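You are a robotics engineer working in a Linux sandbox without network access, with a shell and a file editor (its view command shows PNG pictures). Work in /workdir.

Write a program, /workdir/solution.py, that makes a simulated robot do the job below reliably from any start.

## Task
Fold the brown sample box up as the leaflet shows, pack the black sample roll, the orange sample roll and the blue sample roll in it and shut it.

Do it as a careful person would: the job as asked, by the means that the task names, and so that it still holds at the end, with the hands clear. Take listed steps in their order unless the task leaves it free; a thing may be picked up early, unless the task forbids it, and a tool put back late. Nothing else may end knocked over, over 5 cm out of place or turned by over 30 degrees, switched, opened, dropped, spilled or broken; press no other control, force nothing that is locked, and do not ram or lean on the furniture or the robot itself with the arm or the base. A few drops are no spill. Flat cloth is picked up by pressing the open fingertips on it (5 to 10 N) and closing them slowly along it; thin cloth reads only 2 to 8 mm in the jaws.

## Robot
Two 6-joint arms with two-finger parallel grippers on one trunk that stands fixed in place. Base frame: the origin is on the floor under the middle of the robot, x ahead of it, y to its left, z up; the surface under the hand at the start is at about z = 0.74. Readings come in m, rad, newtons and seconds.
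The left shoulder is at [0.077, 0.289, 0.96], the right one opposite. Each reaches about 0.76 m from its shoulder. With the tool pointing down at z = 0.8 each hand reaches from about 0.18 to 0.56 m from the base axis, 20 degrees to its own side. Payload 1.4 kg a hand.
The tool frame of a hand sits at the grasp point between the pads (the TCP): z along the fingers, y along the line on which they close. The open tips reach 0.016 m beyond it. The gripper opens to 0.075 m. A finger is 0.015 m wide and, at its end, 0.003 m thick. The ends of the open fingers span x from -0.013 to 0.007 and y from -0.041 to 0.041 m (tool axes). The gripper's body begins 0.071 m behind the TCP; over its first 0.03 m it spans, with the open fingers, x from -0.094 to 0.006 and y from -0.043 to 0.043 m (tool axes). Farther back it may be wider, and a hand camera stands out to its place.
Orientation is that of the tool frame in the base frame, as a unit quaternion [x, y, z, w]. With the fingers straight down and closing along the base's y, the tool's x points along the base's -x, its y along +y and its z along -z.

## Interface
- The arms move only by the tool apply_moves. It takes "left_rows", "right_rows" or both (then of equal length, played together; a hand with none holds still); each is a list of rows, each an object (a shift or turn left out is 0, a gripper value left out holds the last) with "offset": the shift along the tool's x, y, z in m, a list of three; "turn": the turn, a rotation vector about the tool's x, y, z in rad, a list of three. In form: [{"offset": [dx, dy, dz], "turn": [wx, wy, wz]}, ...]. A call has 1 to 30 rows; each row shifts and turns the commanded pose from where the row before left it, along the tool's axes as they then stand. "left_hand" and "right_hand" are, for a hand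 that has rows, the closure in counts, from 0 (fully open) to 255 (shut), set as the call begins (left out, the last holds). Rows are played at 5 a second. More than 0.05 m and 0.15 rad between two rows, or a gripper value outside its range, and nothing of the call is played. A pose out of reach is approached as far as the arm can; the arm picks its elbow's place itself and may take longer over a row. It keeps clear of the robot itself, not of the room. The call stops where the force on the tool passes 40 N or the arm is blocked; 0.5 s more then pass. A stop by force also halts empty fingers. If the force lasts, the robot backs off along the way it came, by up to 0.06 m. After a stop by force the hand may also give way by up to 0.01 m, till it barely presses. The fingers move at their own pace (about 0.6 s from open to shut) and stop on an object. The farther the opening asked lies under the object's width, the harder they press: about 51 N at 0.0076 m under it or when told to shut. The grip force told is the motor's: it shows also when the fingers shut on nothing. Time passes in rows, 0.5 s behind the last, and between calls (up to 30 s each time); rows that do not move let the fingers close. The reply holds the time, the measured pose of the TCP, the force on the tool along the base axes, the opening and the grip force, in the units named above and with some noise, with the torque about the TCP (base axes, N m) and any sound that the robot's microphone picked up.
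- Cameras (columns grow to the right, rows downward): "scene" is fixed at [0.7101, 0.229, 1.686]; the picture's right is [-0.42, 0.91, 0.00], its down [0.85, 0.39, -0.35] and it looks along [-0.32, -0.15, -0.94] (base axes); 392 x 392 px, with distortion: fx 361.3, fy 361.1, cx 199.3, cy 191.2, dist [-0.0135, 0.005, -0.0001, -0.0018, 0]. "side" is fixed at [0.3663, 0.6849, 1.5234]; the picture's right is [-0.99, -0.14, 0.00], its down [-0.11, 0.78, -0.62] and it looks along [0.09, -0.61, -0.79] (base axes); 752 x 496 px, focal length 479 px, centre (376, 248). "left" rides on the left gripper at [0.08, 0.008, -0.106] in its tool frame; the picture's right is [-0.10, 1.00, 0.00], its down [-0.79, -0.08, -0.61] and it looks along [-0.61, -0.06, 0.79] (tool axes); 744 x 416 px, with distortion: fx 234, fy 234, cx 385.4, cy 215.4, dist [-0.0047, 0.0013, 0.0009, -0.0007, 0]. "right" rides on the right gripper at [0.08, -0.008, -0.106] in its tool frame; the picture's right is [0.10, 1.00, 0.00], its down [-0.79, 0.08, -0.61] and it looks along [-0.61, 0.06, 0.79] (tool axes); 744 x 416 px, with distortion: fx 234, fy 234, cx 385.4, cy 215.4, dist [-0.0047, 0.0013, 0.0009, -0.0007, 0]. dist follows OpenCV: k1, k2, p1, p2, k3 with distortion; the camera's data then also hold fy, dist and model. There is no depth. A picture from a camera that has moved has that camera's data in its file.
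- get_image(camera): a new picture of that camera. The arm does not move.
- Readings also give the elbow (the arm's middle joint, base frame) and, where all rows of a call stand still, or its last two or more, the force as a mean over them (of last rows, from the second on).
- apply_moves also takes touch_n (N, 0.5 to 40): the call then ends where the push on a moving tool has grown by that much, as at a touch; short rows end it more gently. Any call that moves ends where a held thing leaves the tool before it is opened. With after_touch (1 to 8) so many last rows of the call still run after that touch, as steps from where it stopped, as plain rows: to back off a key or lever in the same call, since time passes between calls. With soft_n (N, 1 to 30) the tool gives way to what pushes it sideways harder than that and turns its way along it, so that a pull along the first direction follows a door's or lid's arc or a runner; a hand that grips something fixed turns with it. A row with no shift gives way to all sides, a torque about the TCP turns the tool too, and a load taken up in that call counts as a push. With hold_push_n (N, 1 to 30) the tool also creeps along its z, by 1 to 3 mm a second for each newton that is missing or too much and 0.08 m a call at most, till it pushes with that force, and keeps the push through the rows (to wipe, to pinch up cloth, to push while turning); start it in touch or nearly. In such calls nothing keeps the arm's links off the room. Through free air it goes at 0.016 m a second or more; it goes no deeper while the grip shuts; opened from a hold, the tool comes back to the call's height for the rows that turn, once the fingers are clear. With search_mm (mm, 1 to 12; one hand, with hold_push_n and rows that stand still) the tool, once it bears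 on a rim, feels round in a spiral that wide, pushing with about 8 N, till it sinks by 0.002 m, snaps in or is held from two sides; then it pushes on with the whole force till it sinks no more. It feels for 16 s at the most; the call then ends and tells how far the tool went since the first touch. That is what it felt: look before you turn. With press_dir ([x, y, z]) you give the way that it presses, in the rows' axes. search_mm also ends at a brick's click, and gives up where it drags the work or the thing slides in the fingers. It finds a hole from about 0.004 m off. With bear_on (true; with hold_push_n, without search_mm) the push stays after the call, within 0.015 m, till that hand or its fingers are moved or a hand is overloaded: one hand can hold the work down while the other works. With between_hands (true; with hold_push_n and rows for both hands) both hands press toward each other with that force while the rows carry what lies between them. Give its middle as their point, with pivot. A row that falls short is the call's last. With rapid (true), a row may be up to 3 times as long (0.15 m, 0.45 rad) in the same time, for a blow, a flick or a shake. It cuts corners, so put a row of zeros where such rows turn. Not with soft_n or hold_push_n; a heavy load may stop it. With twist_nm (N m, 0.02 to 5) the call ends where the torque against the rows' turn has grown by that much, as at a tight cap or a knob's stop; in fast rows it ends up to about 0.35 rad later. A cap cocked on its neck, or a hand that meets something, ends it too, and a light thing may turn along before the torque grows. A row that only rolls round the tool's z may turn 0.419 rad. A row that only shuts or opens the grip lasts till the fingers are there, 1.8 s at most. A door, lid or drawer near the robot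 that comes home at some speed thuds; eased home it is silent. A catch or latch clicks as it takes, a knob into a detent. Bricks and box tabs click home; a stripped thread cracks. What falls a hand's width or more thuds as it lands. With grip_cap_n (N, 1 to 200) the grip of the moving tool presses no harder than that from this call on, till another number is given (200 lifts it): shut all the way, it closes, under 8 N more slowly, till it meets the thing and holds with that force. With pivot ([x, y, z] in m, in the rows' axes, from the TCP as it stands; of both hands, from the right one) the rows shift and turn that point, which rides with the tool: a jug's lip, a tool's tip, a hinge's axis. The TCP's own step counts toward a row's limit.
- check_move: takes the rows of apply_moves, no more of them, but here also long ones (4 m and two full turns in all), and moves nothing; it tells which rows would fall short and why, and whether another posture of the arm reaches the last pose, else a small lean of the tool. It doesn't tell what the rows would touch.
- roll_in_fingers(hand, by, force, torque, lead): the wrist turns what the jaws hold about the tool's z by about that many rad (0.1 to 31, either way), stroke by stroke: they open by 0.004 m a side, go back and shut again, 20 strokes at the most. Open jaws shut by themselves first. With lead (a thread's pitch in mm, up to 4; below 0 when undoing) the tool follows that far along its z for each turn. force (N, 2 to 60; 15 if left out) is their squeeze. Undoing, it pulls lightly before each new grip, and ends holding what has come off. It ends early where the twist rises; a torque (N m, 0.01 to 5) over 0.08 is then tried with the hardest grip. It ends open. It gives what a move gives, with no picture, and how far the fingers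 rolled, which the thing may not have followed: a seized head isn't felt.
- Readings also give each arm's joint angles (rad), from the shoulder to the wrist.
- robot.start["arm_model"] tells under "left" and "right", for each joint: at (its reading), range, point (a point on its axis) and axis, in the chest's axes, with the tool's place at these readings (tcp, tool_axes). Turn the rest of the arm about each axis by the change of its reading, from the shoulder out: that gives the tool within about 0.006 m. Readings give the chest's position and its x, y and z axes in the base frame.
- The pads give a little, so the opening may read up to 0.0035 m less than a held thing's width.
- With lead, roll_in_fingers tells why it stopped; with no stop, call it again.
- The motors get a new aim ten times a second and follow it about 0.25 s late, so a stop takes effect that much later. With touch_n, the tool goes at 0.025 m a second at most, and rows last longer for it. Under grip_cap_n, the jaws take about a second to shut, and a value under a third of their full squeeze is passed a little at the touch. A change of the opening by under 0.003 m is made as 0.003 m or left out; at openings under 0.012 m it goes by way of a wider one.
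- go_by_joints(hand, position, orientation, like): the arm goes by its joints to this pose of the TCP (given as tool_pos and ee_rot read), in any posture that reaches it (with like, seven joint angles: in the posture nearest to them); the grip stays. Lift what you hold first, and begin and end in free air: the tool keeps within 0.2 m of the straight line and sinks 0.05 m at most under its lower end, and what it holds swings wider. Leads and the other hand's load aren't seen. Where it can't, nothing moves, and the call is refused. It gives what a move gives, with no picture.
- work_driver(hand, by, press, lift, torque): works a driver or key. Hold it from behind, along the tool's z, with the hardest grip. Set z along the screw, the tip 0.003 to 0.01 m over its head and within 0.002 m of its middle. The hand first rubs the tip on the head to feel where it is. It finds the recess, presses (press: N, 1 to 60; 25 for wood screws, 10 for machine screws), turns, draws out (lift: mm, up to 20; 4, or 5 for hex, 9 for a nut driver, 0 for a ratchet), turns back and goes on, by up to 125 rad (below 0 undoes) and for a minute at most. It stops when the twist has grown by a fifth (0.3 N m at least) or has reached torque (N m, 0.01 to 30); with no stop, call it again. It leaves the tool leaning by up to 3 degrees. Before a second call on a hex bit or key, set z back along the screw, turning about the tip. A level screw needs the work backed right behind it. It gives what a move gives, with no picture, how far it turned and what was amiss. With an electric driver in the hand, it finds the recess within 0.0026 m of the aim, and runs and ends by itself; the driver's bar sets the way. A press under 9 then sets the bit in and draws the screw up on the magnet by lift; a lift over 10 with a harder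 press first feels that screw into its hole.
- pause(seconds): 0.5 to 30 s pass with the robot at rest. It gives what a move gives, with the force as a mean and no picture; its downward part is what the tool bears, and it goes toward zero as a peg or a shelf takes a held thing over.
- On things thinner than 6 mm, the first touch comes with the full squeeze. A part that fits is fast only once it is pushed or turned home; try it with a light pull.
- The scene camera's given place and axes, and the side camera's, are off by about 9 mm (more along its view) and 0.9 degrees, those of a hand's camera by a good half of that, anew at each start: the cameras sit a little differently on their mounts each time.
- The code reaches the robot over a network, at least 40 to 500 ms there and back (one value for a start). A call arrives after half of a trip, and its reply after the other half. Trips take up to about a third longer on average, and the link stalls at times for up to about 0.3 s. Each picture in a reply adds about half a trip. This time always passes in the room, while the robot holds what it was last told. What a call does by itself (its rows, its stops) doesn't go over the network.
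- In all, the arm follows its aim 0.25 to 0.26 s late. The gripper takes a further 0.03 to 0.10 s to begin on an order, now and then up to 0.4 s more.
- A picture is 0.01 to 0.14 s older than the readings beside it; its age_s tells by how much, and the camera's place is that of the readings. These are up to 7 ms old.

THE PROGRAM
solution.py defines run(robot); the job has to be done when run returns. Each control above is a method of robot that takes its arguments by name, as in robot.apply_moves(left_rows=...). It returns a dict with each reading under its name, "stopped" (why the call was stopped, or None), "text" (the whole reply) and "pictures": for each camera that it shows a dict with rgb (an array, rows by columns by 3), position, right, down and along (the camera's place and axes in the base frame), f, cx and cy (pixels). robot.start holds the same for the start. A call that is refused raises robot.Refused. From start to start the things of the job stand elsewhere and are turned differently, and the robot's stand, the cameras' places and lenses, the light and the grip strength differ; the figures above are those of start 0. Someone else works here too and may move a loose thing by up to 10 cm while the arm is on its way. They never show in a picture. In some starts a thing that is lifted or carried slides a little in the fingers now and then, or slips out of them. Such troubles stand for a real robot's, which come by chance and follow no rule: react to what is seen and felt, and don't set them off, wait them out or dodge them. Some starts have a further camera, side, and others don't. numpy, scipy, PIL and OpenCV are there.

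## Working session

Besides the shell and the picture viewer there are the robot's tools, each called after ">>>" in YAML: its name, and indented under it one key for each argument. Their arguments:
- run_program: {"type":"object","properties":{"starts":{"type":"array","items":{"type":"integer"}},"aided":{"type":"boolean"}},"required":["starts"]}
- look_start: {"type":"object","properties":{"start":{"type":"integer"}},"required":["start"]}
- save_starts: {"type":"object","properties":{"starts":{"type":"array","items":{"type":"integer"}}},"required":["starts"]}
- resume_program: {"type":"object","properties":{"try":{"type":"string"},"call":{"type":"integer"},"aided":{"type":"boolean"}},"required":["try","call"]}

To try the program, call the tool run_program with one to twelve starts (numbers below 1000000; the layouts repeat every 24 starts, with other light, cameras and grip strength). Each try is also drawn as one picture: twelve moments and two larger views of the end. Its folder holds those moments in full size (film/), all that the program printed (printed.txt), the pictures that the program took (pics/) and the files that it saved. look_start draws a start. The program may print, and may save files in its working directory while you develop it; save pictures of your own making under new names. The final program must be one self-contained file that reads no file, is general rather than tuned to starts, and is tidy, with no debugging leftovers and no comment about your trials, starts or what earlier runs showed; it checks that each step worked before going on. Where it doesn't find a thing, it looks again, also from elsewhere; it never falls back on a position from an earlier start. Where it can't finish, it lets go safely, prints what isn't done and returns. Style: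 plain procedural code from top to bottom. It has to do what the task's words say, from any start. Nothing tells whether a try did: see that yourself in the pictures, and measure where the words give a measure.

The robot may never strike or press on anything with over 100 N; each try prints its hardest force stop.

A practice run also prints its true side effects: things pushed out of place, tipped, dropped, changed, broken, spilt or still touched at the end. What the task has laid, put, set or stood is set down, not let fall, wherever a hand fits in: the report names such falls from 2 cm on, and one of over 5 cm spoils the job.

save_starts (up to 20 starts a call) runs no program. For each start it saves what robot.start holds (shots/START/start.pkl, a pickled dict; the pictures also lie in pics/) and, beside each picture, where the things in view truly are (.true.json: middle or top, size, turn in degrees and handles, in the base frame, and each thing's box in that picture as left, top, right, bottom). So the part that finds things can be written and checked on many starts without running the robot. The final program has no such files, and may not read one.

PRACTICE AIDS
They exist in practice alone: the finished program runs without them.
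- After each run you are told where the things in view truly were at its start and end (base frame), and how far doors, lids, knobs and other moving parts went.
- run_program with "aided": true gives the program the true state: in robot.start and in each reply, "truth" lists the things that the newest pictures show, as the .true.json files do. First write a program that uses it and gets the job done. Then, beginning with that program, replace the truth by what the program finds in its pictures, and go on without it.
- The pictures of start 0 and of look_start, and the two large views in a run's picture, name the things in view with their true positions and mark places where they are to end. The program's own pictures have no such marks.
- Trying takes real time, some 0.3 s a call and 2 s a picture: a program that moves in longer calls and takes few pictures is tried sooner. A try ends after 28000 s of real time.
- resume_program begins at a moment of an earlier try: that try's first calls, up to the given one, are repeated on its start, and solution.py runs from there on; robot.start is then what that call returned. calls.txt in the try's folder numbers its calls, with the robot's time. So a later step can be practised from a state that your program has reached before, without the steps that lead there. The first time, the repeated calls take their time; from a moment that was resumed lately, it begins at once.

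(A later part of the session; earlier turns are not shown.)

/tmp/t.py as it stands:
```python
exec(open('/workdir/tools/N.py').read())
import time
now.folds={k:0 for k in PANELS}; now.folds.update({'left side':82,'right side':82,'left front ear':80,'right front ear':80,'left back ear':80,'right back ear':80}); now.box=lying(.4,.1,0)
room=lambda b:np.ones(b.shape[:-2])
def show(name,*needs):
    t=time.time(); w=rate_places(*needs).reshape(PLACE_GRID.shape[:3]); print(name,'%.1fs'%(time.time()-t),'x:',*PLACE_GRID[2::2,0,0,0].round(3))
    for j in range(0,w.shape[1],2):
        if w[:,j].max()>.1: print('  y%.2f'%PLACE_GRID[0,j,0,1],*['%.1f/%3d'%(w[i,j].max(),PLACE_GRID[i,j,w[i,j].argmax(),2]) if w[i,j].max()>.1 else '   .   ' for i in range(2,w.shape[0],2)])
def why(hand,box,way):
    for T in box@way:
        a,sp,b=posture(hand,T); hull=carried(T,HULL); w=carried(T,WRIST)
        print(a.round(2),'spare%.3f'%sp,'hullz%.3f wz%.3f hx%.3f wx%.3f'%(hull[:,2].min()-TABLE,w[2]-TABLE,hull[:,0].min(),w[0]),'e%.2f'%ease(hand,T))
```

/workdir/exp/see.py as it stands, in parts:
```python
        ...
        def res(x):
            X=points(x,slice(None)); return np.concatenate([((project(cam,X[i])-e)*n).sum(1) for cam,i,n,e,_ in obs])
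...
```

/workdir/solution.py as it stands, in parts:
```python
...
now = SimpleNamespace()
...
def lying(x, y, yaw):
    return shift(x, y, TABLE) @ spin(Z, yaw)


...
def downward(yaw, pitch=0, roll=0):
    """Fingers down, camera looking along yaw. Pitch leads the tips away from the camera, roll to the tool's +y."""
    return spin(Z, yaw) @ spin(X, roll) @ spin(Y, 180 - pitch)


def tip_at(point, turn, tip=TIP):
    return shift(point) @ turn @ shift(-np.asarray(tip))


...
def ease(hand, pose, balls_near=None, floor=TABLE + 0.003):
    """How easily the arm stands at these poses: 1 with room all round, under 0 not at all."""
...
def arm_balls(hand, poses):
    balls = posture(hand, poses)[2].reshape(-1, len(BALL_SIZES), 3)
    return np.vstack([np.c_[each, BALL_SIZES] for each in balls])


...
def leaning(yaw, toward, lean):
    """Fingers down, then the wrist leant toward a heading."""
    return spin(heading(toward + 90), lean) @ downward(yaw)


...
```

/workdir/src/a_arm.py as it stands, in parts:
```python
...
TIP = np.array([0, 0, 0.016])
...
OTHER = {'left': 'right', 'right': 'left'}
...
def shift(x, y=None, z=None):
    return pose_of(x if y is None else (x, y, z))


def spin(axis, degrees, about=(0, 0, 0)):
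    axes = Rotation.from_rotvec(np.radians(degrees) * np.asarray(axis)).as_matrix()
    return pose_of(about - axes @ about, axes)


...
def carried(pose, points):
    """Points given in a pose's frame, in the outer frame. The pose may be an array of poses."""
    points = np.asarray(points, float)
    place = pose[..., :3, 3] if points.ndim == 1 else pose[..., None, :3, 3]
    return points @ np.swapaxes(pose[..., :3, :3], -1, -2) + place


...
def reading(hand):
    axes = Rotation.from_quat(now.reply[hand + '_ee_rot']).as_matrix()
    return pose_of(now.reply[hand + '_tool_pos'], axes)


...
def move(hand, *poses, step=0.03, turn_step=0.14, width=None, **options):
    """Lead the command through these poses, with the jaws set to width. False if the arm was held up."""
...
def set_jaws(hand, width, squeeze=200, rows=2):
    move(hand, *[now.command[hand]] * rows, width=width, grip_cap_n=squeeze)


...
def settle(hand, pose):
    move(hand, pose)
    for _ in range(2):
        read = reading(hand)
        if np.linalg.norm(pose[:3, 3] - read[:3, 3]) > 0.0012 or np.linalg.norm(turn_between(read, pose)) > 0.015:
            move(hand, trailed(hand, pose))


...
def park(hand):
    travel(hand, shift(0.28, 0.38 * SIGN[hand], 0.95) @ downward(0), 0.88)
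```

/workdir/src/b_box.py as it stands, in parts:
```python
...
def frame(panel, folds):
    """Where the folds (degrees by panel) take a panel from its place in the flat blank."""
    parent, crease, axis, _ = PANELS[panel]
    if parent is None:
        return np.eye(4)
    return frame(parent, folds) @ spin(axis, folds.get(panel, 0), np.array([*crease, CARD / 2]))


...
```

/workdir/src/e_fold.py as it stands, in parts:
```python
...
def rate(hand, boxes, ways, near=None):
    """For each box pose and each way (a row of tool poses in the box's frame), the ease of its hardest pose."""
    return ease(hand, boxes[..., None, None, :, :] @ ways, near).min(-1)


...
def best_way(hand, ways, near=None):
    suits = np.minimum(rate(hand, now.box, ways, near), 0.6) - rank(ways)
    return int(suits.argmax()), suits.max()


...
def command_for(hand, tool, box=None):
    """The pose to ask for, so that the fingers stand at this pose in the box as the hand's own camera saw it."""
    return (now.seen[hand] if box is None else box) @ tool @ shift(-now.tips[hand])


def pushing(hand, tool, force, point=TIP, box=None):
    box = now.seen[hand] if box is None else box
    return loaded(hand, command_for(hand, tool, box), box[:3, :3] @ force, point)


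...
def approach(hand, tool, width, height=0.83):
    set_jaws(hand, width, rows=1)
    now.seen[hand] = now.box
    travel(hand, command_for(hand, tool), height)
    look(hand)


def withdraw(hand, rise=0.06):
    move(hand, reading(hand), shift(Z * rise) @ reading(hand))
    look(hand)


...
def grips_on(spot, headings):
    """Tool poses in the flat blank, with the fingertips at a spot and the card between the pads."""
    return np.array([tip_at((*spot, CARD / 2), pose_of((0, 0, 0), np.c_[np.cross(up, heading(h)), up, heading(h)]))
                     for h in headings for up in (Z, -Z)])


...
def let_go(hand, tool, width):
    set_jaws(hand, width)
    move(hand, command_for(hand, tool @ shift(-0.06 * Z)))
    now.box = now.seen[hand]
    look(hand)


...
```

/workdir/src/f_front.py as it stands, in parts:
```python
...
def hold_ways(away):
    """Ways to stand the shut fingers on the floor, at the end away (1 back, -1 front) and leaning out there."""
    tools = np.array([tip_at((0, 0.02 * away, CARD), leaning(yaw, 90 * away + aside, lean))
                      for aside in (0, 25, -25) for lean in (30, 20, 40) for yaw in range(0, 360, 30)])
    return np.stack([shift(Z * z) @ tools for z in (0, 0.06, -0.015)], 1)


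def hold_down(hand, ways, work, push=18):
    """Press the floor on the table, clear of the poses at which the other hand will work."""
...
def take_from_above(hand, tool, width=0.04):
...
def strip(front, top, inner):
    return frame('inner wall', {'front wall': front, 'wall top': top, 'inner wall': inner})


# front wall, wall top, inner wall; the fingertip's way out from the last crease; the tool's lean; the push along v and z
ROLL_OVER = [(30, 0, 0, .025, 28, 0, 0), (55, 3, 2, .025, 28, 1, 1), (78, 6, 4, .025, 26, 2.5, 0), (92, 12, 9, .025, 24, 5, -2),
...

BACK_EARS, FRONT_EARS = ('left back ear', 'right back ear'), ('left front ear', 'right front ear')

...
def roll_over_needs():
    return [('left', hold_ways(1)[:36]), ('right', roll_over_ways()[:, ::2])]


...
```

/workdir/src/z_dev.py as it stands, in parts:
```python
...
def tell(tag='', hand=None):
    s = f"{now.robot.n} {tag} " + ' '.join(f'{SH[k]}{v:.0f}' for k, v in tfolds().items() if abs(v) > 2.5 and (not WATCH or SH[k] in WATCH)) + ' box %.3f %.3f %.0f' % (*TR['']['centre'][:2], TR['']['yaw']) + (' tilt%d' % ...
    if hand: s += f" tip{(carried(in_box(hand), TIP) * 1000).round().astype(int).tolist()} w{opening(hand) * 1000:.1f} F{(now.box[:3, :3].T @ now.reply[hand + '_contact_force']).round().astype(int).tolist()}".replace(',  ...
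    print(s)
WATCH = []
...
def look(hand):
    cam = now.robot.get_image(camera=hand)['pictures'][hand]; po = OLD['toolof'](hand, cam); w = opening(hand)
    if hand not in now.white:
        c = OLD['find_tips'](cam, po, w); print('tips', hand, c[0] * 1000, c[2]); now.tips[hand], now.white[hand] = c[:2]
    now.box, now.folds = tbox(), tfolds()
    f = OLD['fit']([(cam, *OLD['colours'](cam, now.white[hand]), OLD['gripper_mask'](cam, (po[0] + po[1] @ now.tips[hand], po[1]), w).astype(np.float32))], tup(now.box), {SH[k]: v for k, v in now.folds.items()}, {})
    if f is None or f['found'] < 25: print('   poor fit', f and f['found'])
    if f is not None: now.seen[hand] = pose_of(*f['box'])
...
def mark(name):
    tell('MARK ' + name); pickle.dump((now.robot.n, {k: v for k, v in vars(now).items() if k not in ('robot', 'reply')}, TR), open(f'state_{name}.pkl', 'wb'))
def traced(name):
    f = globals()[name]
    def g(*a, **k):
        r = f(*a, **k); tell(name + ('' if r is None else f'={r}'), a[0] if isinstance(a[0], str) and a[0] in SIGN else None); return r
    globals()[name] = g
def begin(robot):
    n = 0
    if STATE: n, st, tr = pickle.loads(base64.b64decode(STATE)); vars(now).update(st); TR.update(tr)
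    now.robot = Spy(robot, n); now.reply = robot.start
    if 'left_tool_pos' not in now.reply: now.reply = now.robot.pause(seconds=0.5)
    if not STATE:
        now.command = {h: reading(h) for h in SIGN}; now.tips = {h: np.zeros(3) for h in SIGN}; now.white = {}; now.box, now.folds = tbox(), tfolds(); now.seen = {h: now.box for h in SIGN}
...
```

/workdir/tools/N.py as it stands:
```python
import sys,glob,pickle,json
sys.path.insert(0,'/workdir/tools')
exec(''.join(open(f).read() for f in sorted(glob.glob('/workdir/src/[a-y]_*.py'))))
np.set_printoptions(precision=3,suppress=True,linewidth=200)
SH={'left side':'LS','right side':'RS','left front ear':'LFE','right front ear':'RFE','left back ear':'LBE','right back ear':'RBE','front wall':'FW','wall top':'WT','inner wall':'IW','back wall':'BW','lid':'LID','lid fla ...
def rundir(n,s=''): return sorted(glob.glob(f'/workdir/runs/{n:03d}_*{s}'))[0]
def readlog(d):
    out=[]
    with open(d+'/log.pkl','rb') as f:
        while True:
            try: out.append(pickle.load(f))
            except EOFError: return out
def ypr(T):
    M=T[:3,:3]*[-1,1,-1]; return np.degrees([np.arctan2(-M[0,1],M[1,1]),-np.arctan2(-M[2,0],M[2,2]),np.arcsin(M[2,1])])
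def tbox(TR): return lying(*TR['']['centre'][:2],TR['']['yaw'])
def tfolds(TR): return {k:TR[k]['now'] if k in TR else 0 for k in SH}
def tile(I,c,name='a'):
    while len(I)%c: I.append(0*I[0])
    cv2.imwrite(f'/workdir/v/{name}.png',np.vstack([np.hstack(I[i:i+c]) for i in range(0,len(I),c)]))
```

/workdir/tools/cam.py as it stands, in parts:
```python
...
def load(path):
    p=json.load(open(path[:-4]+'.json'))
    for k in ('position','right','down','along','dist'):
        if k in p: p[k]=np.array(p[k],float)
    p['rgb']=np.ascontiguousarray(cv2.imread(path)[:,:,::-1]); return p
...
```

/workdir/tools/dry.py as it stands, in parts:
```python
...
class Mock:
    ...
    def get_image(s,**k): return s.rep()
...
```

>>> resume_program:
  try: "046_start16"
  call: 323
  aided: true

```text
start 16: the program ran to its end; ended at 586 s after 31 calls; force stops 0; side effects: none; picture: runs/050_start16/film.png
truly, at the start (base frame, m): brown sample box middle [0.401, 0.112, 0.741], turned 2.0 degrees; black sample roll middle [0.259, -0.205, 0.752], turned -180.0 degrees; brown sample box inside top [0.401, 0.114, 0.743], turned 2.0 degrees; orange sample roll middle [0.545, -0.114, 0.752], turned 149.0 degrees; blue sample roll middle [0.496, -0.197, 0.752], turned -14.0 degrees; brown sample box left side middle [0.301, 0.109, 0.741], turned to 0.0 degrees (shut 90.0, open 0.0); brown sample box left front ear middle [0.305, 0.003, 0.741], turned to 0.0 degrees (shut 90.0, open 0.0); brown sample box left back ear middle [0.298, 0.214, 0.741], turned to 0.0 degrees (shut 90.0, open 0.0); brown sample box front wall middle [0.405, 0.007, 0.741], turned to -0.0 degrees (shut 90.0, open 0.0); brown sample box inner wall middle [0.406, -0.038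, 0.741], turned to 0.0 degrees (shut 90.0, open 0.0); brown sample box wall top middle [0.406, -0.016, 0.741], turned to 0.0 degrees (shut 90.0, open 0.0); brown sample box back wall middle [0.398, 0.218, 0.741], turned to -0.0 degrees (shut 90.0, open 0.0); brown sample box right side middle [0.502, 0.116, 0.741], turned to 0.0 degrees (shut 90.0, open 0.0); brown sample box right front ear middle [0.505, 0.009, 0.741], turned to 0.0 degrees (shut 90.0, open 0.0); brown sample box left lid wing middle [0.303, 0.318, 0.741], turned to 0.0 degrees (shut 90.0, open 0.0); brown sample box right back ear middle [0.498, 0.221, 0.741], turned to 0.0 degrees (shut 90.0, open 0.0)
truly, at the end (base frame, m): brown sample box middle [0.406, 0.165, 0.742], turned -5.0 degrees; black sample roll middle [0.259, -0.205, 0.752], turned -180.0 degrees; brown sample box inside top [0.406, 0.167, 0.743], turned -5.0 degrees; orange sample roll middle [0.545, -0.114, 0.752], turned 149.0 degrees; blue sample roll middle [0.496, -0.197, 0.752], turned -14.0 degrees; brown sample box right back ear middle [0.478, 0.251, 0.763], turned to 66.5 degrees (shut 90.0, open 0.0); brown sample box left back ear middle [0.35, 0.261, 0.763], turned to 71.4 degrees (shut 90.0, open 0.0); brown sample box back wall middle [0.415, 0.271, 0.742], turned to 0.0 degrees (shut 90.0, open 0.0); brown sample box right side middle [0.489, 0.158, 0.761], turned to 83.2 degrees (shut 90.0, open 0.0); brown sample box left side middle [0.321, 0.173, 0.76], turned to 80.6 degrees (shut 90.0, open 0.0); brown sample box right front ear middle [0.458, 0.075, 0.763], turned to 85.0 degrees (shut 90.0, open 0.0); brown sample box left front ear middle [0.336, 0.084, 0.764], turned to 79.2 degrees (shut 90.0, open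 0.0); brown sample box front wall middle [0.396, 0.063, 0.751], turned to 30.5 degrees (shut 90.0, open 0.0); brown sample box inner wall middle [0.394, 0.047, 0.786], turned to 5.3 degrees (shut 90.0, open 0.0); brown sample box wall top middle [0.394, 0.046, 0.764], turned to 57.2 degrees (shut 90.0, open 0.0); brown sample box lid middle [0.425, 0.371, 0.742], turned to -0.0 degrees (shut 90.0, open 0.0)
truly, parts that move: brown sample box left side turns from 90 (shut) to 0 (open) degrees: 0 at the start, 0 to 84.9 on the way, 80.6 at the end; brown sample box left front ear turns from 90 (shut) to 0 (open) degrees: 0 at the start, 0 to 121.8 on the way, 79.2 at the end; brown sample box left back ear turns from 90 (shut) to 0 (open) degrees: 0 at the start, 0 to 71.4 on the way, 71.4 at the end; brown sample box front wall turns from 90 (shut) to 0 (open) degrees: -0 at the start, -0 to 95.3 on the way, 30.5 at the end; brown sample box inner wall turns from 90 (shut) to 0 (open) degrees: 0 at the start, 0 to 17.9 on the way, 5.3 at the end; brown sample box wall top turns from 90 (shut) to 0 (open) degrees: 0 at the start, 0 to 107.4 on the way, 57.2 at the end; brown sample box back wall turns from 90 (shut) to 0 (open) degrees: -0 at the start, -0.2 to -0 on the way, 0 at the end; brown sample box right side turns from 90 (shut) to 0 (open) degrees: 0 at the start, 0 to 84.8 on the way, 83.2 at the end
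hold 0 0.6
328 hold_down LS79 RS83 LFE78 RFE85 FW38 box 0.405 0.165 -5 tip[-2,30,-1] w0.0 F[-3,0,24]
roll 2 0.5001497667254956
335   (30, 0, 0) [   0. -171.   23.] LS79 RS83 LFE78 RFE85 FW38 box 0.405 0.165 -5 tip[1,-171,26] w50.2 F[1,-1,1]
336   (55, 3, 2) [   0. -149.   47.] LS79 RS83 LFE81 RFE85 FW58 WT3 box 0.405 0.165 -5 tip[1,-147,46] w49.9 F[0,-1,-2]
337   (78, 6, 4) [   0. -121.   59.] LS79 RS82 LFE87 RFE88 FW81 WT4 IW3 box 0.405 0.165 -5 tip[1,-120,60] w49.9 F[-4,-6,0]
338   (92, 12, 9) [  0. -99.  59.] LS79 RS81 LFE110 RFE124 FW94 WT14 IW10 box 0.405 0.165 -5 tip[1,-98,59] w49.9 F[-5,-8,2]
339   (93, 35, 12) [  0. -86.  52.] LS78 RS81 LFE122 RFE136 FW95 WT40 IW12 box 0.406 0.165 -5 tip[0,-87,52] w49.9 F[-2,-7,5]
340   (88, 52, 12) [  0. -88.  48.] LS77 RS80 LFE107 RFE118 FW94 WT51 IW12 box 0.406 0.165 -5 tip[-1,-89,47] w50.2 F[-2,-2,7]
341   (87, 70, 12) [  0. -88.  40.] LS80 RS80 LFE111 RFE113 FW93 WT62 IW12 box 0.406 0.165 -5 tip[-2,-88,42] w50.2 F[-2,-2,10]
342   (87, 85, 12) [  0. -88.  35.] LS81 RS81 LFE112 RFE112 FW93 WT63 IW14 box 0.406 0.165 -5 tip[-2,-88,41] w50.5 F[-4,-3,15]
343   (88, 95, 18) [  0. -88.  29.] LS81 RS81 LFE112 RFE112 FW93 WT64 IW16 box 0.406 0.165 -5 tip[-1,-90,41] w50.5 F[-1,0,15]
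344   (89, 95, 35) [  0. -88.  23.] LS82 RS82 LFE112 RFE112 FW93 WT65 IW17 box 0.406 0.165 -5 tip[-1,-91,41] w50.5 F[-1,4,16]
345   (90, 95, 52) [  0. -91.  18.] LS82 RS82 LFE112 RFE112 FW93 WT66 IW17 box 0.406 0.165 -5 tip[0,-91,42] w50.5 F[-5,0,16]
346   (90, 93, 70) [  0. -97.  16.] LS85 RS85 LFE86 RFE87 FW71 WT83 IW18 box 0.406 0.165 -5 tip[0,-105,45] w50.5 F[-5,-1,14]
347 pinch LS83 RS83 LFE79 RFE85 FW6 WT101 IW10 box 0.406 0.165 -5 tip[-7,-123,4] w0.0 F[2,-2,4]
351 MARK fw LS81 RS83 LFE81 RFE85 FW47 WT67 IW5 box 0.406 0.165 -5
354 end LS81 RS83 LFE79 RFE85 FW30 WT57 IW5 box 0.406 0.165 -5
```

```bash
cd /workdir
cat > mk <<'E'
#!/usr/bin/env python3
# ./mk EXP [RUN MARK [CALL]]
import sys,glob,base64,pickle
src=''.join(open(f).read() for f in sorted(glob.glob('/workdir/src/[a-y]_*.py')))
st=''
if len(sys.argv)>2:
    d=glob.glob(f'/workdir/runs/{int(sys.argv[2]):03d}_*')[0]; n,now,TR=pickle.load(open(f'{d}/state_{sys.argv[3]}.pkl','rb'))
    if len(sys.argv)>4:
        f=open(d+'/log.pkl','rb'); n=int(sys.argv[4])
        while True:
            e=pickle.load(f)
            if e[0]==n: now['command'],TR=e[3],e[4]; break
    st=base64.b64encode(pickle.dumps((n,now,TR))).decode(); print('resume',d.split('/')[-1],n)
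src+='\nOLDSRC=%r\nSTATE=%r\n'%(open('/workdir/exp/lib.py').read()+open('/workdir/exp/see.py').read(),st)+open('/workdir/src/z_dev.py').read()+open(f'/workdir/exp/{sys.argv[1]}.py').read()
compile(src,'s','exec'); open('/workdir/solution.py','w').write(src)
E
head -3 runs/049_start16/calls.txt | cut -c1-150; grep -n "" runs/049_start16/calls.txt | tail -12 | cut -c1-120
cat > /tmp/a.py <<'E'
exec(open('/tmp/t.py').read())
for B in (lying(.405,.16,-5),lying(.40,.11,0)):
 for ur,pr in ((0,15),(.04,0),(.04,15),(-.04,25),(.055,0)):
  R=B@tip_at((ur,-.0832,.016),downward(0,pr)); near=arm_balls('right',R); res=[]
  for u in (-.06,-.03,0,.03,.06):
   for tw in range(45,200,15):
    for lean in (15,25,35,45):
     for yaw in range(0,360,30):
      T=B@tip_at((u,-.082,.044),leaning(yaw,tw,lean)); res.append((ease('left',T,near)-lean*.004,u,tw,lean,yaw))
  res.sort(reverse=True); print(ur,pr,'R%.2f'%ease('right',R),[np.round(r,2).tolist() for r in res[:2]])
E
python3 /tmp/a.py
```

```text
1 2.0 s apply_moves
2 3.1 s apply_moves
3 5.5 s apply_moves
348:348 573.1 s apply_moves
349:349 573.2 s get_image
350:350 574.4 s apply_moves
351:351 574.5 s get_image
352:352 576.7 s apply_moves
353:353 576.8 s get_image
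354:354 578.5 s apply_moves
355:355 580.0 s apply_moves
356:356 580.1 s get_image
357:357 585.1 s apply_moves
358:358 586.9 s apply_moves
359:359 587.1 s get_image
0 15 R0.93 [[-0.15, -0.06, 120.0, 45.0, 90.0], [-0.18, -0.06, 120.0, 45.0, 60.0]]
0.04 0 R-0.77 [[0.3, -0.06, 120.0, 45.0, 60.0], [0.28, -0.06, 105.0, 45.0, 60.0]]
0.04 15 R0.33 [[-0.0, -0.03, 105.0, 45.0, 90.0], [-0.07, -0.03, 105.0, 45.0, 60.0]]
-0.04 25 R0.73 [[0.82, 0.06, 75.0, 45.0, 90.0], [0.81, 0.06, 60.0, 35.0, 90.0]]
0.055 0 R-1.03 [[0.5, -0.06, 120.0, 45.0, 60.0], [0.46, -0.06, 105.0, 45.0, 60.0]]
0 15 R1.00 [[-0.18, -0.06, 120.0, 45.0, 60.0], [-0.28, -0.06, 105.0, 45.0, 60.0]]
0.04 0 R-0.14 [[0.3, -0.06, 120.0, 45.0, 60.0], [0.28, -0.06, 105.0, 45.0, 60.0]]
0.04 15 R1.00 [[-0.07, -0.03, 105.0, 45.0, 60.0], [-0.1, -0.06, 75.0, 45.0, 60.0]]
-0.04 25 R0.81 [[0.72, 0.06, 75.0, 45.0, 330.0], [0.72, 0.06, 60.0, 45.0, 90.0]]
0.055 0 R-0.44 [[0.5, -0.06, 120.0, 45.0, 60.0], [0.46, -0.06, 105.0, 45.0, 60.0]]
```

```bash
cd /workdir; python3 - <<'E'
s=open('src/f_front.py').read()
a=s.index("# front wall, wall top, inner wall; the fingertip"); b=s.index("BACK_EARS, FRONT_EARS")
s=s[:a]+'''# front wall, wall top, inner wall; the tool's lean; the push along v and z
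ROLL_OVER = [(30, 0, 0, 28, 0, 0), (55, 3, 2, 28, 1, 1), (78, 6, 4, 26, 2.5, 0), (92, 12, 9, 24, 5, -2),
             (93, 35, 12, 22, 5, -5), (93, 55, 15, 19, 2, -8), (92, 55, 40, 15, 0, -10), (92, 50, 65, 11, -3, -10),
             (90, 50, 90, 6, -5, -8), (90, 55, 110, 0, -7, -4)]
ROLL_WIDTH = 0.05


def roll_over_ways():
    """The finger that is nearer to the lid follows one spot of the inner wall; the other ends outside the front wall."""
    ways = []
    for pitch in (20, 28, 12):
        tools = [tip_at(carried(strip(*folds), (-0.035, -0.159, 0)), spin(X, lean) @ downward(0, pitch),
                        TIP + Y * (ROLL_WIDTH / 2 + 0.001)) for *folds, lean, _, _ in ROLL_OVER]
        pinch = tip_at((-0.035, -0.0832, 0.018), downward(0, pitch))
        start = shift(0, -0.025, 0) @ tools[0]
        ways.append([shift(0.06 * Z) @ start, start, *tools, pinch, shift(0.06 * Z) @ pinch])
    return np.array(ways)


def top_press_ways():
    """The slanted edges of the shut fingers lie across the wall top."""
    tools = np.array([tip_at((u, -0.096, 0.04), downward(yaw, -lean))
                      for u in (0.045, 0.06) for lean in (38, 32) for yaw in (75, 90, 60, 45)])
    return np.stack([shift(Z * z) @ tools for z in (0, 0.05, -0.03)], 1)


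def press_wall_top(hand):
    ways = top_press_ways()
    index, suits = best_way(hand, ways, arm_balls(OTHER[hand], reading(OTHER[hand])))
    print('press', index, suits)
    tool, above, _ = ways[index]
    move(hand, reading(hand), shift(0.07 * Z) @ reading(hand))
    move(hand, command_for(hand, above))
    look(hand)
    settle(hand, command_for(hand, shift(0.015 * Z) @ tool))
    for push in (5, 12, 20, 28, 35):
        move(hand, pushing(hand, tool, -push * Z), step=0.008)
        tell(f'  push {push}', hand)
    now.robot.get_image(camera=OTHER[hand])
    withdraw(hand)


def roll_front_wall_over(hand):
    ways = roll_over_ways()
    index, suits = best_way(hand, ways)
    print('roll', index, suits)
    above, start, *tools, pinch, clear = ways[index]
    approach(hand, above, ROLL_WIDTH)
    settle(hand, command_for(hand, start))
    for tool, stage in zip(tools, ROLL_OVER):
        move(hand, pushing(hand, tool, [0, *stage[-2:]]), step=0.012)
        tell(f'  {stage[:3]} {(carried(tool, TIP) * 1000).round()}', hand)
    move(hand, *[pushing(hand, pinch, -3 * Z)] * 6, width=0, grip_cap_n=16)
    tell('pinch', hand); mark('pinch')
    press_wall_top(OTHER[hand])
    set_jaws(hand, 0.04)
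    move(hand, reading(hand), command_for(hand, clear))
    look(hand)


'''+s[b:]
open('src/f_front.py','w').write(s)
E
cat > exp/f2.py <<'E'
for n in ('carry_for','let_go','hold_down'): traced(n)
def run(robot):
    begin(robot); WATCH[:]='LS RS LFE RFE FW WT IW'.split()
    hold_down('left',hold_ways(1),roll_over_ways()[0],25); roll_front_wall_over('right'); park('right'); park('left'); mark('fw')
E
./mk f2 46 strip
```

```text
resume 046_start16 323
```

>>> resume_program:
  try: "046_start16"
  call: 323
  aided: true

```text
start 16: the program ran to its end; ended at 592 s after 40 calls; force stops 0; side effects: sample box inner is still touched; picture: runs/051_start16/film.png
truly, at the start (base frame, m): brown sample box middle [0.401, 0.112, 0.741], turned 2.0 degrees; black sample roll middle [0.259, -0.205, 0.752], turned -180.0 degrees; brown sample box inside top [0.401, 0.114, 0.743], turned 2.0 degrees; orange sample roll middle [0.545, -0.114, 0.752], turned 149.0 degrees; blue sample roll middle [0.496, -0.197, 0.752], turned -14.0 degrees; brown sample box left side middle [0.301, 0.109, 0.741], turned to 0.0 degrees (shut 90.0, open 0.0); brown sample box left front ear middle [0.305, 0.003, 0.741], turned to 0.0 degrees (shut 90.0, open 0.0); brown sample box left back ear middle [0.298, 0.214, 0.741], turned to 0.0 degrees (shut 90.0, open 0.0); brown sample box front wall middle [0.405, 0.007, 0.741], turned to -0.0 degrees (shut 90.0, open 0.0); brown sample box inner wall middle [0.406, -0.038, 0.741], turned to 0.0 degrees (shut 90.0, open 0.0); brown sample box wall top middle [0.406, -0.016, 0.741], turned to 0.0 degrees (shut 90.0, open 0.0); brown sample box back wall middle [0.398, 0.218, 0.741], turned to -0.0 degrees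 (shut 90.0, open 0.0); brown sample box right side middle [0.502, 0.116, 0.741], turned to 0.0 degrees (shut 90.0, open 0.0); brown sample box right front ear middle [0.505, 0.009, 0.741], turned to 0.0 degrees (shut 90.0, open 0.0); brown sample box left lid wing middle [0.303, 0.318, 0.741], turned to 0.0 degrees (shut 90.0, open 0.0); brown sample box right back ear middle [0.498, 0.221, 0.741], turned to 0.0 degrees (shut 90.0, open 0.0)
truly, at the end (base frame, m): brown sample box middle [0.407, 0.169, 0.741], turned -6.0 degrees; black sample roll middle [0.259, -0.205, 0.752], turned -180.0 degrees; brown sample box inside top [0.407, 0.17, 0.743], turned -6.0 degrees; orange sample roll middle [0.545, -0.114, 0.752], turned 149.0 degrees; blue sample roll middle [0.496, -0.197, 0.752], turned -14.0 degrees; brown sample box wall top middle [0.399, 0.086, 0.781], turned to 57.9 degrees (shut 90.0, open 0.0); brown sample box inner wall middle [0.401, 0.107, 0.784], turned to 28.3 degrees (shut 90.0, open 0.0); brown sample box left front ear middle [0.339, 0.093, 0.762], turned to 94.0 degrees (shut 90.0, open 0.0); brown sample box front wall middle [0.398, 0.083, 0.761], turned to 90.5 degrees (shut 90.0, open 0.0); brown sample box right front ear middle [0.459, 0.082, 0.762], turned to 93.9 degrees (shut 90.0, open 0.0); brown sample box left side middle [0.324, 0.177, 0.761], turned to 84.8 degrees (shut 90.0, open 0.0); brown sample box right side middle [0.49, 0.161, 0.761], turned to 84.8 degrees (shut 90.0, open 0.0); brown sample box left back ear middle [0.353, 0.265, 0.762], turned to 71.3 degrees (shut 90.0, open 0.0); brown sample box back wall middle [0.417, 0.274, 0.742], turned to 0.0 degrees (shut 90.0, open 0.0); brown sample box right back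 ear middle [0.479, 0.254, 0.762], turned to 66.5 degrees (shut 90.0, open 0.0); brown sample box left lid wing middle [0.336, 0.385, 0.742], turned to 0.5 degrees (shut 90.0, open 0.0)
truly, parts that move: brown sample box left side turns from 90 (shut) to 0 (open) degrees: 0 at the start, 0 to 85 on the way, 84.8 at the end; brown sample box left front ear turns from 90 (shut) to 0 (open) degrees: 0 at the start, 0 to 114.2 on the way, 94 at the end; brown sample box left back ear turns from 90 (shut) to 0 (open) degrees: 0 at the start, 0 to 71.4 on the way, 71.3 at the end; brown sample box front wall turns from 90 (shut) to 0 (open) degrees: -0 at the start, -0 to 94.4 on the way, 90.5 at the end; brown sample box inner wall turns from 90 (shut) to 0 (open) degrees: 0 at the start, 0 to 37.7 on the way, 28.3 at the end; brown sample box wall top turns from 90 (shut) to 0 (open) degrees: 0 at the start, 0 to 66.4 on the way, 57.9 at the end; brown sample box back wall turns from 90 (shut) to 0 (open) degrees: -0 at the start, -0.2 to 0.1 on the way, 0 at the end; brown sample box right side turns from 90 (shut) to 0 (open) degrees: 0 at the start, 0 to 86.8 on the way, 84.8 at the end
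82 RS82 LFE109 RFE113 FW90 WT60 IW33 box 0.406 0.165 -5 tip[-36,-83,41] w50.5 F[-3,1,12]
344 pinch LS84 RS85 LFE104 RFE111 FW92 WT63 IW34 box 0.406 0.165 -5 tip[-33,-69,42] w23.8 F[1,4,11]
344 MARK pinch LS84 RS85 LFE104 RFE111 FW92 WT63 IW34 box 0.406 0.165 -5
press 10 -0.17654900771650933
   | 346  left hand out of reach, approached as far as the arm can: row 4 (row 4: the arm would meet the other arm; short by 0.012 m and 0.105 rad)
   | 348  left hand out of reach, approached as far as the arm can: row 1 (row 1: the arm would meet the other arm; short by 0.015 m and 0.122 rad)
   | 349  left hand out of reach, approached as far as the arm can: row 1 (row 1: the arm would meet the other arm; short by 0.016 m and 0.122 rad)
   | 350  left hand out of reach, approached as far as the arm can: row 1 (row 1: the arm would meet the other arm; short by 0.015 m and 0.122 rad)
   | 351  left hand out of reach, approached as far as the arm can: row 1 (row 1: the arm would meet the other arm; short by 0.007 m and 0.052 rad)
351   push 5 LS84 RS86 LFE103 RFE110 FW91 WT64 IW37 box 0.406 0.165 -5 tip[25,-11,79] w0.0 F[-2,0,0]
   | 352  left hand out of reach, approached as far as the arm can: row 1 (row 1: the arm would meet the other arm; short by 0.008 m and 0.052 rad)
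352   push 12 LS85 RS86 LFE103 RFE110 FW91 WT64 IW37 box 0.406 0.165 -5 tip[25,-11,79] w0.0 F[-1,0,-1]
   | 353  left hand out of reach, approached as far as the arm can: row 1 (row 1: the arm would meet the other arm; short by 0.008 m and 0.035 rad)
353   push 20 LS85 RS86 LFE103 RFE110 FW91 WT64 IW38 box 0.406 0.165 -5 tip[25,-11,79] w0.0 F[-1,0,-1]
   | 354  left hand out of reach, approached as far as the arm can: row 1 (row 1: the arm would meet the other arm; short by 0.008 m and 0.035 rad)
354   push 28 LS85 RS87 LFE102 RFE110 FW91 WT64 IW38 box 0.406 0.165 -5 tip[25,-11,79] w0.0 F[-2,0,-1]
   | 355  left hand out of reach, approached as far as the arm can: row 1 (row 1: the arm would meet the other arm; short by 0.008 m and 0.035 rad)
355   push 35 LS85 RS87 LFE102 RFE110 FW91 WT64 IW38 box 0.406 0.165 -5 tip[25,-11,79] w0.0 F[-1,-1,1]
   | 360  right hand out of reach, approached as far as the arm can: row 3 (row 3: the arm would meet the other arm; short by 0.01 m and 0.017 rad)
   | 362  right hand out of reach, approached as far as the arm can: row 1 (row 1: the arm would meet the other arm; short by 0.035 m and 0.0 rad)
363 MARK fw LS85 RS85 LFE94 RFE94 FW90 WT58 IW28 box 0.407 0.169 -6
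```

```bash
cd /workdir; head -14 runs/051_start16/printed.txt | cut -c1-160
```

```text
hold 0 0.6
328 hold_down LS79 RS83 LFE78 RFE85 FW38 box 0.406 0.165 -5 tip[-2,30,-1] w0.0 F[-2,0,24]
roll 0 0.6
334   (30, 0, 0) [ -35. -173.   24.] LS79 RS83 LFE78 RFE85 FW38 box 0.406 0.165 -5 tip[-33,-172,26] w50.2 F[0,-2,1]
335   (55, 3, 2) [ -35. -150.   49.] LS79 RS83 LFE80 RFE85 FW57 WT3 box 0.406 0.165 -5 tip[-33,-148,49] w49.9 F[-1,-1,-2]
336   (78, 6, 4) [ -35. -121.   62.] LS79 RS82 LFE87 RFE88 FW81 WT4 IW3 box 0.406 0.165 -5 tip[-34,-118,65] w49.9 F[-4,-5,-1]
337   (92, 12, 9) [-35. -98.  61.] LS79 RS82 LFE105 RFE114 FW93 WT13 IW10 box 0.406 0.165 -5 tip[-35,-94,64] w49.9 F[-1,-6,1]
338   (93, 35, 12) [-35. -84.  54.] LS78 RS81 LFE114 RFE128 FW94 WT40 IW12 box 0.406 0.165 -5 tip[-35,-80,54] w49.9 F[-1,-5,3]
339   (93, 55, 15) [-35. -78.  44.] LS79 RS81 LFE112 RFE122 FW94 WT59 IW13 box 0.406 0.165 -5 tip[-37,-77,44] w50.2 F[-2,-5,7]
340   (92, 55, 40) [-35. -77.  35.] LS80 RS81 LFE113 RFE119 FW94 WT60 IW21 box 0.406 0.165 -5 tip[-38,-76,41] w50.2 F[-1,-2,10]
341   (92, 50, 65) [-35. -80.  28.] LS81 RS81 LFE113 RFE116 FW93 WT59 IW28 box 0.406 0.165 -5 tip[-37,-80,39] w50.5 F[-4,-3,14]
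342   (90, 50, 90) [-35. -88.  21.] LS82 RS82 LFE113 RFE116 FW93 WT58 IW31 box 0.406 0.165 -5 tip[-37,-81,39] w50.5 F[-4,-2,15]
343   (90, 55, 110) [-35. -98.  17.] LS82 RS82 LFE109 RFE113 FW90 WT60 IW33 box 0.406 0.165 -5 tip[-36,-83,41] w50.5 F[-3,1,12]
344 pinch LS84 RS85 LFE104 RFE111 FW92 WT63 IW34 box 0.406 0.165 -5 tip[-33,-69,42] w23.8 F[1,4,11]
```

```bash
cd /workdir
python3 - <<'E'
s=open('src/f_front.py').read()
a=s.index("# front wall, wall top, inner wall; the tool's lean"); b=s.index("BACK_EARS, FRONT_EARS")
open('/tmp/f_press.py','w').write(s[a:b])
s=s[:a]+'''# front wall, wall top, inner wall; the tool's lean; the push along v and z
ROLL_OVER = [(30, 0, 0, 28, 0, 0), (55, 3, 2, 28, 1, 1), (78, 6, 4, 26, 2.5, 0), (90, 12, 9, 24, 5, -2),
             (90, 35, 12, 22, 5, -5), (90, 58, 12, 19, 2, -8), (90, 80, 12, 15, 0, -10), (90, 90, 25, 11, -3, -11),
             (90, 90, 45, 6, -6, -9), (90, 90, 65, 0, -8, -5)]
ROLL_WIDTH = 0.05


def roll_over_ways():
    """The finger that is nearer to the lid follows one spot of the inner wall; the other ends outside the front wall."""
    ways = []
    for pitch in (15, 25, 5):
        tools = [tip_at(carried(strip(*folds), (0, -0.157, 0)), spin(X, lean) @ downward(0, pitch),
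                        TIP + Y * (ROLL_WIDTH / 2 + 0.001)) for *folds, lean, _, _ in ROLL_OVER]
        pinch = tip_at((0, -0.0832, 0.016), downward(0, pitch))
        start = shift(0, -0.025, 0) @ tools[0]
        ways.append([shift(0.06 * Z) @ start, start, *tools, pinch, shift(0.06 * Z) @ pinch])
    return np.array(ways)


def side_hold_ways():
    """Ways to hold a side wall upright near its back end, leaning toward the lid."""
    tools = np.array([frame(side, {side: 88.5}) @ grip for slant in (25, 15, 32)
                      for su, side in ((-1, 'left side'), (1, 'right side'))
                      for grip in grips_on((0.097 * su, 0.045), [90 + 90 * su + su * slant])])
    return np.stack([tools, tools @ shift(-0.05 * Z)], 1)


def roll_front_wall_over(hand):
    holder = OTHER[hand]
    ways = roll_over_ways()
    index, suits = best_way(hand, ways)
    above, start, *tools, pinch, clear = ways[index]
    holds = side_hold_ways()
    print('roll', index, suits, rate(holder, now.box, holds, arm_balls(hand, now.box @ ways[index])))
    hold = holds[best_way(holder, holds, arm_balls(hand, now.box @ ways[index]))[0], 0]
    take_from_above(holder, hold)
    move(holder, pushing(holder, hold, -14 * Z - 2 * Y), step=0.01)
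    tell('held', holder)
    approach(hand, above, ROLL_WIDTH)
    settle(hand, command_for(hand, start))
    stood = carried(reading(holder), TIP)
    for tool, stage in zip(tools, ROLL_OVER):
        slid = shift((carried(reading(holder), TIP) - stood) * [1, 1, 0])
        move(hand, pushing(hand, tool, [0, *stage[-2:]], box=slid @ now.seen[hand]), step=0.012)
        tell(f'  {stage[:3]} {(carried(tool, TIP) * 1000).round()} {(slid[:2,3]*1000).round()}', hand)
    now.seen[hand] = slid @ now.seen[hand]
    move(hand, *[pushing(hand, pinch, -3 * Z)] * 6, width=0, grip_cap_n=200)
    tell('pinch', hand); mark('pinch')
    now.robot.get_image(camera=holder)
    set_jaws(hand, 0.04)
    move(hand, reading(hand), command_for(hand, clear))
    look(hand)
    let_go(holder, hold, 0.04)


'''+s[b:]
s=s.replace("return [('left', hold_ways(1)[:36]), ('right', roll_over_ways()[:, ::2])]","return [('left', side_hold_ways()), ('right', roll_over_ways()[:, ::2])]")
open('src/f_front.py','w').write(s)
E
cat > exp/f2.py <<'E'
for n in ('carry_for','let_go','hold_down'): traced(n)
def run(robot):
    begin(robot); WATCH[:]='LS RS LFE RFE FW WT IW'.split()
    roll_front_wall_over('right'); park('right'); park('left'); mark('fw')
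E
cat > /tmp/a.py <<'E'
exec(open('/tmp/t.py').read())
B=lying(.406,.165,-5); W=roll_over_ways(); print(rate('right',B,W)); print(rate('left',B,side_hold_ways(),arm_balls('right',B@W[0])))
E
python3 /tmp/a.py; ./mk f2 46 strip
```

```text
[ 0.546  1.    -0.112]
[ 1.     1.     1.     0.538  0.402  0.918  0.55  -0.1    1.     1.     1.     1.   ]
resume 046_start16 323
```

>>> resume_program:
  try: "046_start16"
  call: 323
  aided: true

```text
start 16: the program ran to its end; ended at 590 s after 35 calls; force stops 0; side effects: none; picture: runs/052_start16/film.png
truly, at the start (base frame, m): brown sample box middle [0.401, 0.112, 0.741], turned 2.0 degrees; black sample roll middle [0.259, -0.205, 0.752], turned -180.0 degrees; brown sample box inside top [0.401, 0.114, 0.743], turned 2.0 degrees; orange sample roll middle [0.545, -0.114, 0.752], turned 149.0 degrees; blue sample roll middle [0.496, -0.197, 0.752], turned -14.0 degrees; brown sample box left side middle [0.301, 0.109, 0.741], turned to 0.0 degrees (shut 90.0, open 0.0); brown sample box left front ear middle [0.305, 0.003, 0.741], turned to 0.0 degrees (shut 90.0, open 0.0); brown sample box left back ear middle [0.298, 0.214, 0.741], turned to 0.0 degrees (shut 90.0, open 0.0); brown sample box front wall middle [0.405, 0.007, 0.741], turned to -0.0 degrees (shut 90.0, open 0.0); brown sample box inner wall middle [0.406, -0.038, 0.741], turned to 0.0 degrees (shut 90.0, open 0.0); brown sample box wall top middle [0.406, -0.016, 0.741], turned to 0.0 degrees (shut 90.0, open 0.0); brown sample box back wall middle [0.398, 0.218, 0.741], turned to -0.0 degrees (shut 90.0, open 0.0); brown sample box right side middle [0.502, 0.116, 0.741], turned to 0.0 degrees (shut 90.0,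 open 0.0); brown sample box right front ear middle [0.505, 0.009, 0.741], turned to 0.0 degrees (shut 90.0, open 0.0); brown sample box left lid wing middle [0.303, 0.318, 0.741], turned to 0.0 degrees (shut 90.0, open 0.0); brown sample box right back ear middle [0.498, 0.221, 0.741], turned to 0.0 degrees (shut 90.0, open 0.0)
truly, at the end (base frame, m): brown sample box middle [0.404, 0.157, 0.742], turned -6.0 degrees; black sample roll middle [0.259, -0.205, 0.752], turned -180.0 degrees; brown sample box inside top [0.404, 0.159, 0.743], turned -6.0 degrees; orange sample roll middle [0.545, -0.114, 0.752], turned 149.0 degrees; blue sample roll middle [0.496, -0.197, 0.752], turned -14.0 degrees; brown sample box left lid wing middle [0.336, 0.375, 0.742], turned to 0.5 degrees (shut 90.0, open 0.0); brown sample box left back ear middle [0.351, 0.253, 0.763], turned to 71.3 degrees (shut 90.0, open 0.0); brown sample box lid middle [0.427, 0.362, 0.742], turned to -0.1 degrees (shut 90.0, open 0.0); brown sample box lid flap middle [0.437, 0.457, 0.742], turned to 0.0 degrees (shut 90.0, open 0.0); brown sample box back wall middle [0.416, 0.262, 0.742], turned to 0.1 degrees (shut 90.0, open 0.0); brown sample box left side middle [0.321, 0.166, 0.761], turned to 83.3 degrees (shut 90.0, open 0.0); brown sample box right back ear middle [0.478, 0.241, 0.762], turned to 66.5 degrees (shut 90.0, open 0.0); brown sample box right lid wing middle [0.518, 0.354, 0.742], turned to 0.2 degrees (shut 90.0, open 0.0); brown sample box left front ear middle [0.334, 0.077, 0.763], turned to 81.6 degrees (shut 90.0, open 0.0); brown sample box right side middle [0.487, 0.148, 0.761], turned to 83.4 degrees (shut 90.0, open 0.0); brown sample box inner wall middle [0.394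, 0.066, 0.785], turned to 60.1 degrees (shut 90.0, open 0.0)
truly, parts that move: brown sample box left side turns from 90 (shut) to 0 (open) degrees: 0 at the start, 0 to 91.6 on the way, 83.3 at the end; brown sample box left front ear turns from 90 (shut) to 0 (open) degrees: 0 at the start, 0 to 109.2 on the way, 81.6 at the end; brown sample box left back ear turns from 90 (shut) to 0 (open) degrees: 0 at the start, 0 to 71.4 on the way, 71.3 at the end; brown sample box front wall turns from 90 (shut) to 0 (open) degrees: -0 at the start, -0 to 91.7 on the way, 51.9 at the end; brown sample box inner wall turns from 90 (shut) to 0 (open) degrees: 0 at the start, 0 to 111.4 on the way, 60.1 at the end; brown sample box wall top turns from 90 (shut) to 0 (open) degrees: 0 at the start, 0 to 94.4 on the way, 47.5 at the end; brown sample box back wall turns from 90 (shut) to 0 (open) degrees: -0 at the start, -0.2 to 0.8 on the way, 0.1 at the end; brown sample box right side turns from 90 (shut) to 0 (open) degrees: 0 at the start, 0 to 89.5 on the way, 83.4 at the end
roll 0 0.5464171474333965 [ 1.      1.      1.      0.5377  0.4017  0.9177  0.5505 -0.0996  1.      1.      1.      1.    ]
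332 held LS89 RS83 LFE83 RFE85 FW37 box 0.406 0.165 -5 tip[-84,44,14] w2.0 F[0,3,10]
339   (30, 0, 0) [   0. -171.   23.] [0. 0.] LS89 RS83 LFE83 RFE85 FW37 box 0.406 0.165 -5 tip[2,-172,24] w50.2 F[-1,-3,2]
340   (55, 3, 2) [   0. -149.   48.] [0. 0.] LS89 RS83 LFE87 RFE85 FW59 WT3 box 0.406 0.165 -5 tilt1 tip[3,-146,46] w49.9 F[1,-1,-2]
341   (78, 6, 4) [   0. -121.   60.] [0. 0.] LS92 RS82 LFE89 RFE88 FW82 WT4 IW3 box 0.406 0.165 -5 tilt3 tip[0,-119,61] w49.9 F[-1,-3,-1]
342   (90, 12, 9) [   0. -101.   60.] [0. 0.] LS90 RS82 LFE100 RFE96 FW91 WT11 IW7 box 0.406 0.165 -5 tilt1 tip[1,-103,60] w49.9 F[-2,-7,1]
343   (90, 35, 12) [  0. -89.  54.] [0. 0.] LS89 RS82 LFE109 RFE101 FW92 WT38 IW11 box 0.406 0.165 -5 tip[2,-92,52] w49.9 F[-5,-10,5]
344   (90, 58, 12) [  0. -82.  45.] [-0.  0.] LS89 RS83 LFE109 RFE103 FW92 WT68 IW11 box 0.406 0.165 -5 tip[1,-88,42] w49.9 F[0,-5,7]
345   (90, 80, 12) [  0. -79.  35.] [-0.  0.] LS89 RS84 LFE109 RFE103 FW92 WT69 IW14 box 0.406 0.165 -5 tip[1,-88,41] w50.2 F[-2,-7,12]
346   (90, 90, 25) [  0. -82.  25.] [0. 0.] LS89 RS84 LFE105 RFE102 FW92 WT70 IW21 box 0.406 0.165 -5 tip[0,-89,39] w50.2 F[-3,-4,16]
347   (90, 90, 45) [  0. -87.  20.] [0. 0.] LS89 RS85 LFE101 RFE102 FW91 WT72 IW21 box 0.406 0.165 -5 tip[2,-92,40] w50.5 F[-1,2,16]
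348   (90, 90, 65) [  0. -94.  17.] [0. 0.] LS89 RS90 LFE89 RFE89 FW88 WT94 IW64 box 0.405 0.164 -5 tip[1,-100,25] w50.5 F[-2,4,5]
349 pinch LS88 RS88 LFE90 RFE90 FW91 WT69 IW111 box 0.404 0.157 -6 tip[0,-88,25] w8.4 F[-2,-5,5]
349 MARK pinch LS88 RS88 LFE90 RFE90 FW91 WT69 IW111 box 0.404 0.157 -6
356 let_go LS83 RS83 LFE82 RFE86 FW52 WT48 IW60 box 0.404 0.157 -6 tip[-87,74,69] w40.0 F[0,-1,-1]
358 MARK fw LS83 RS83 LFE82 RFE86 FW52 WT48 IW60 box 0.404 0.157 -6
```

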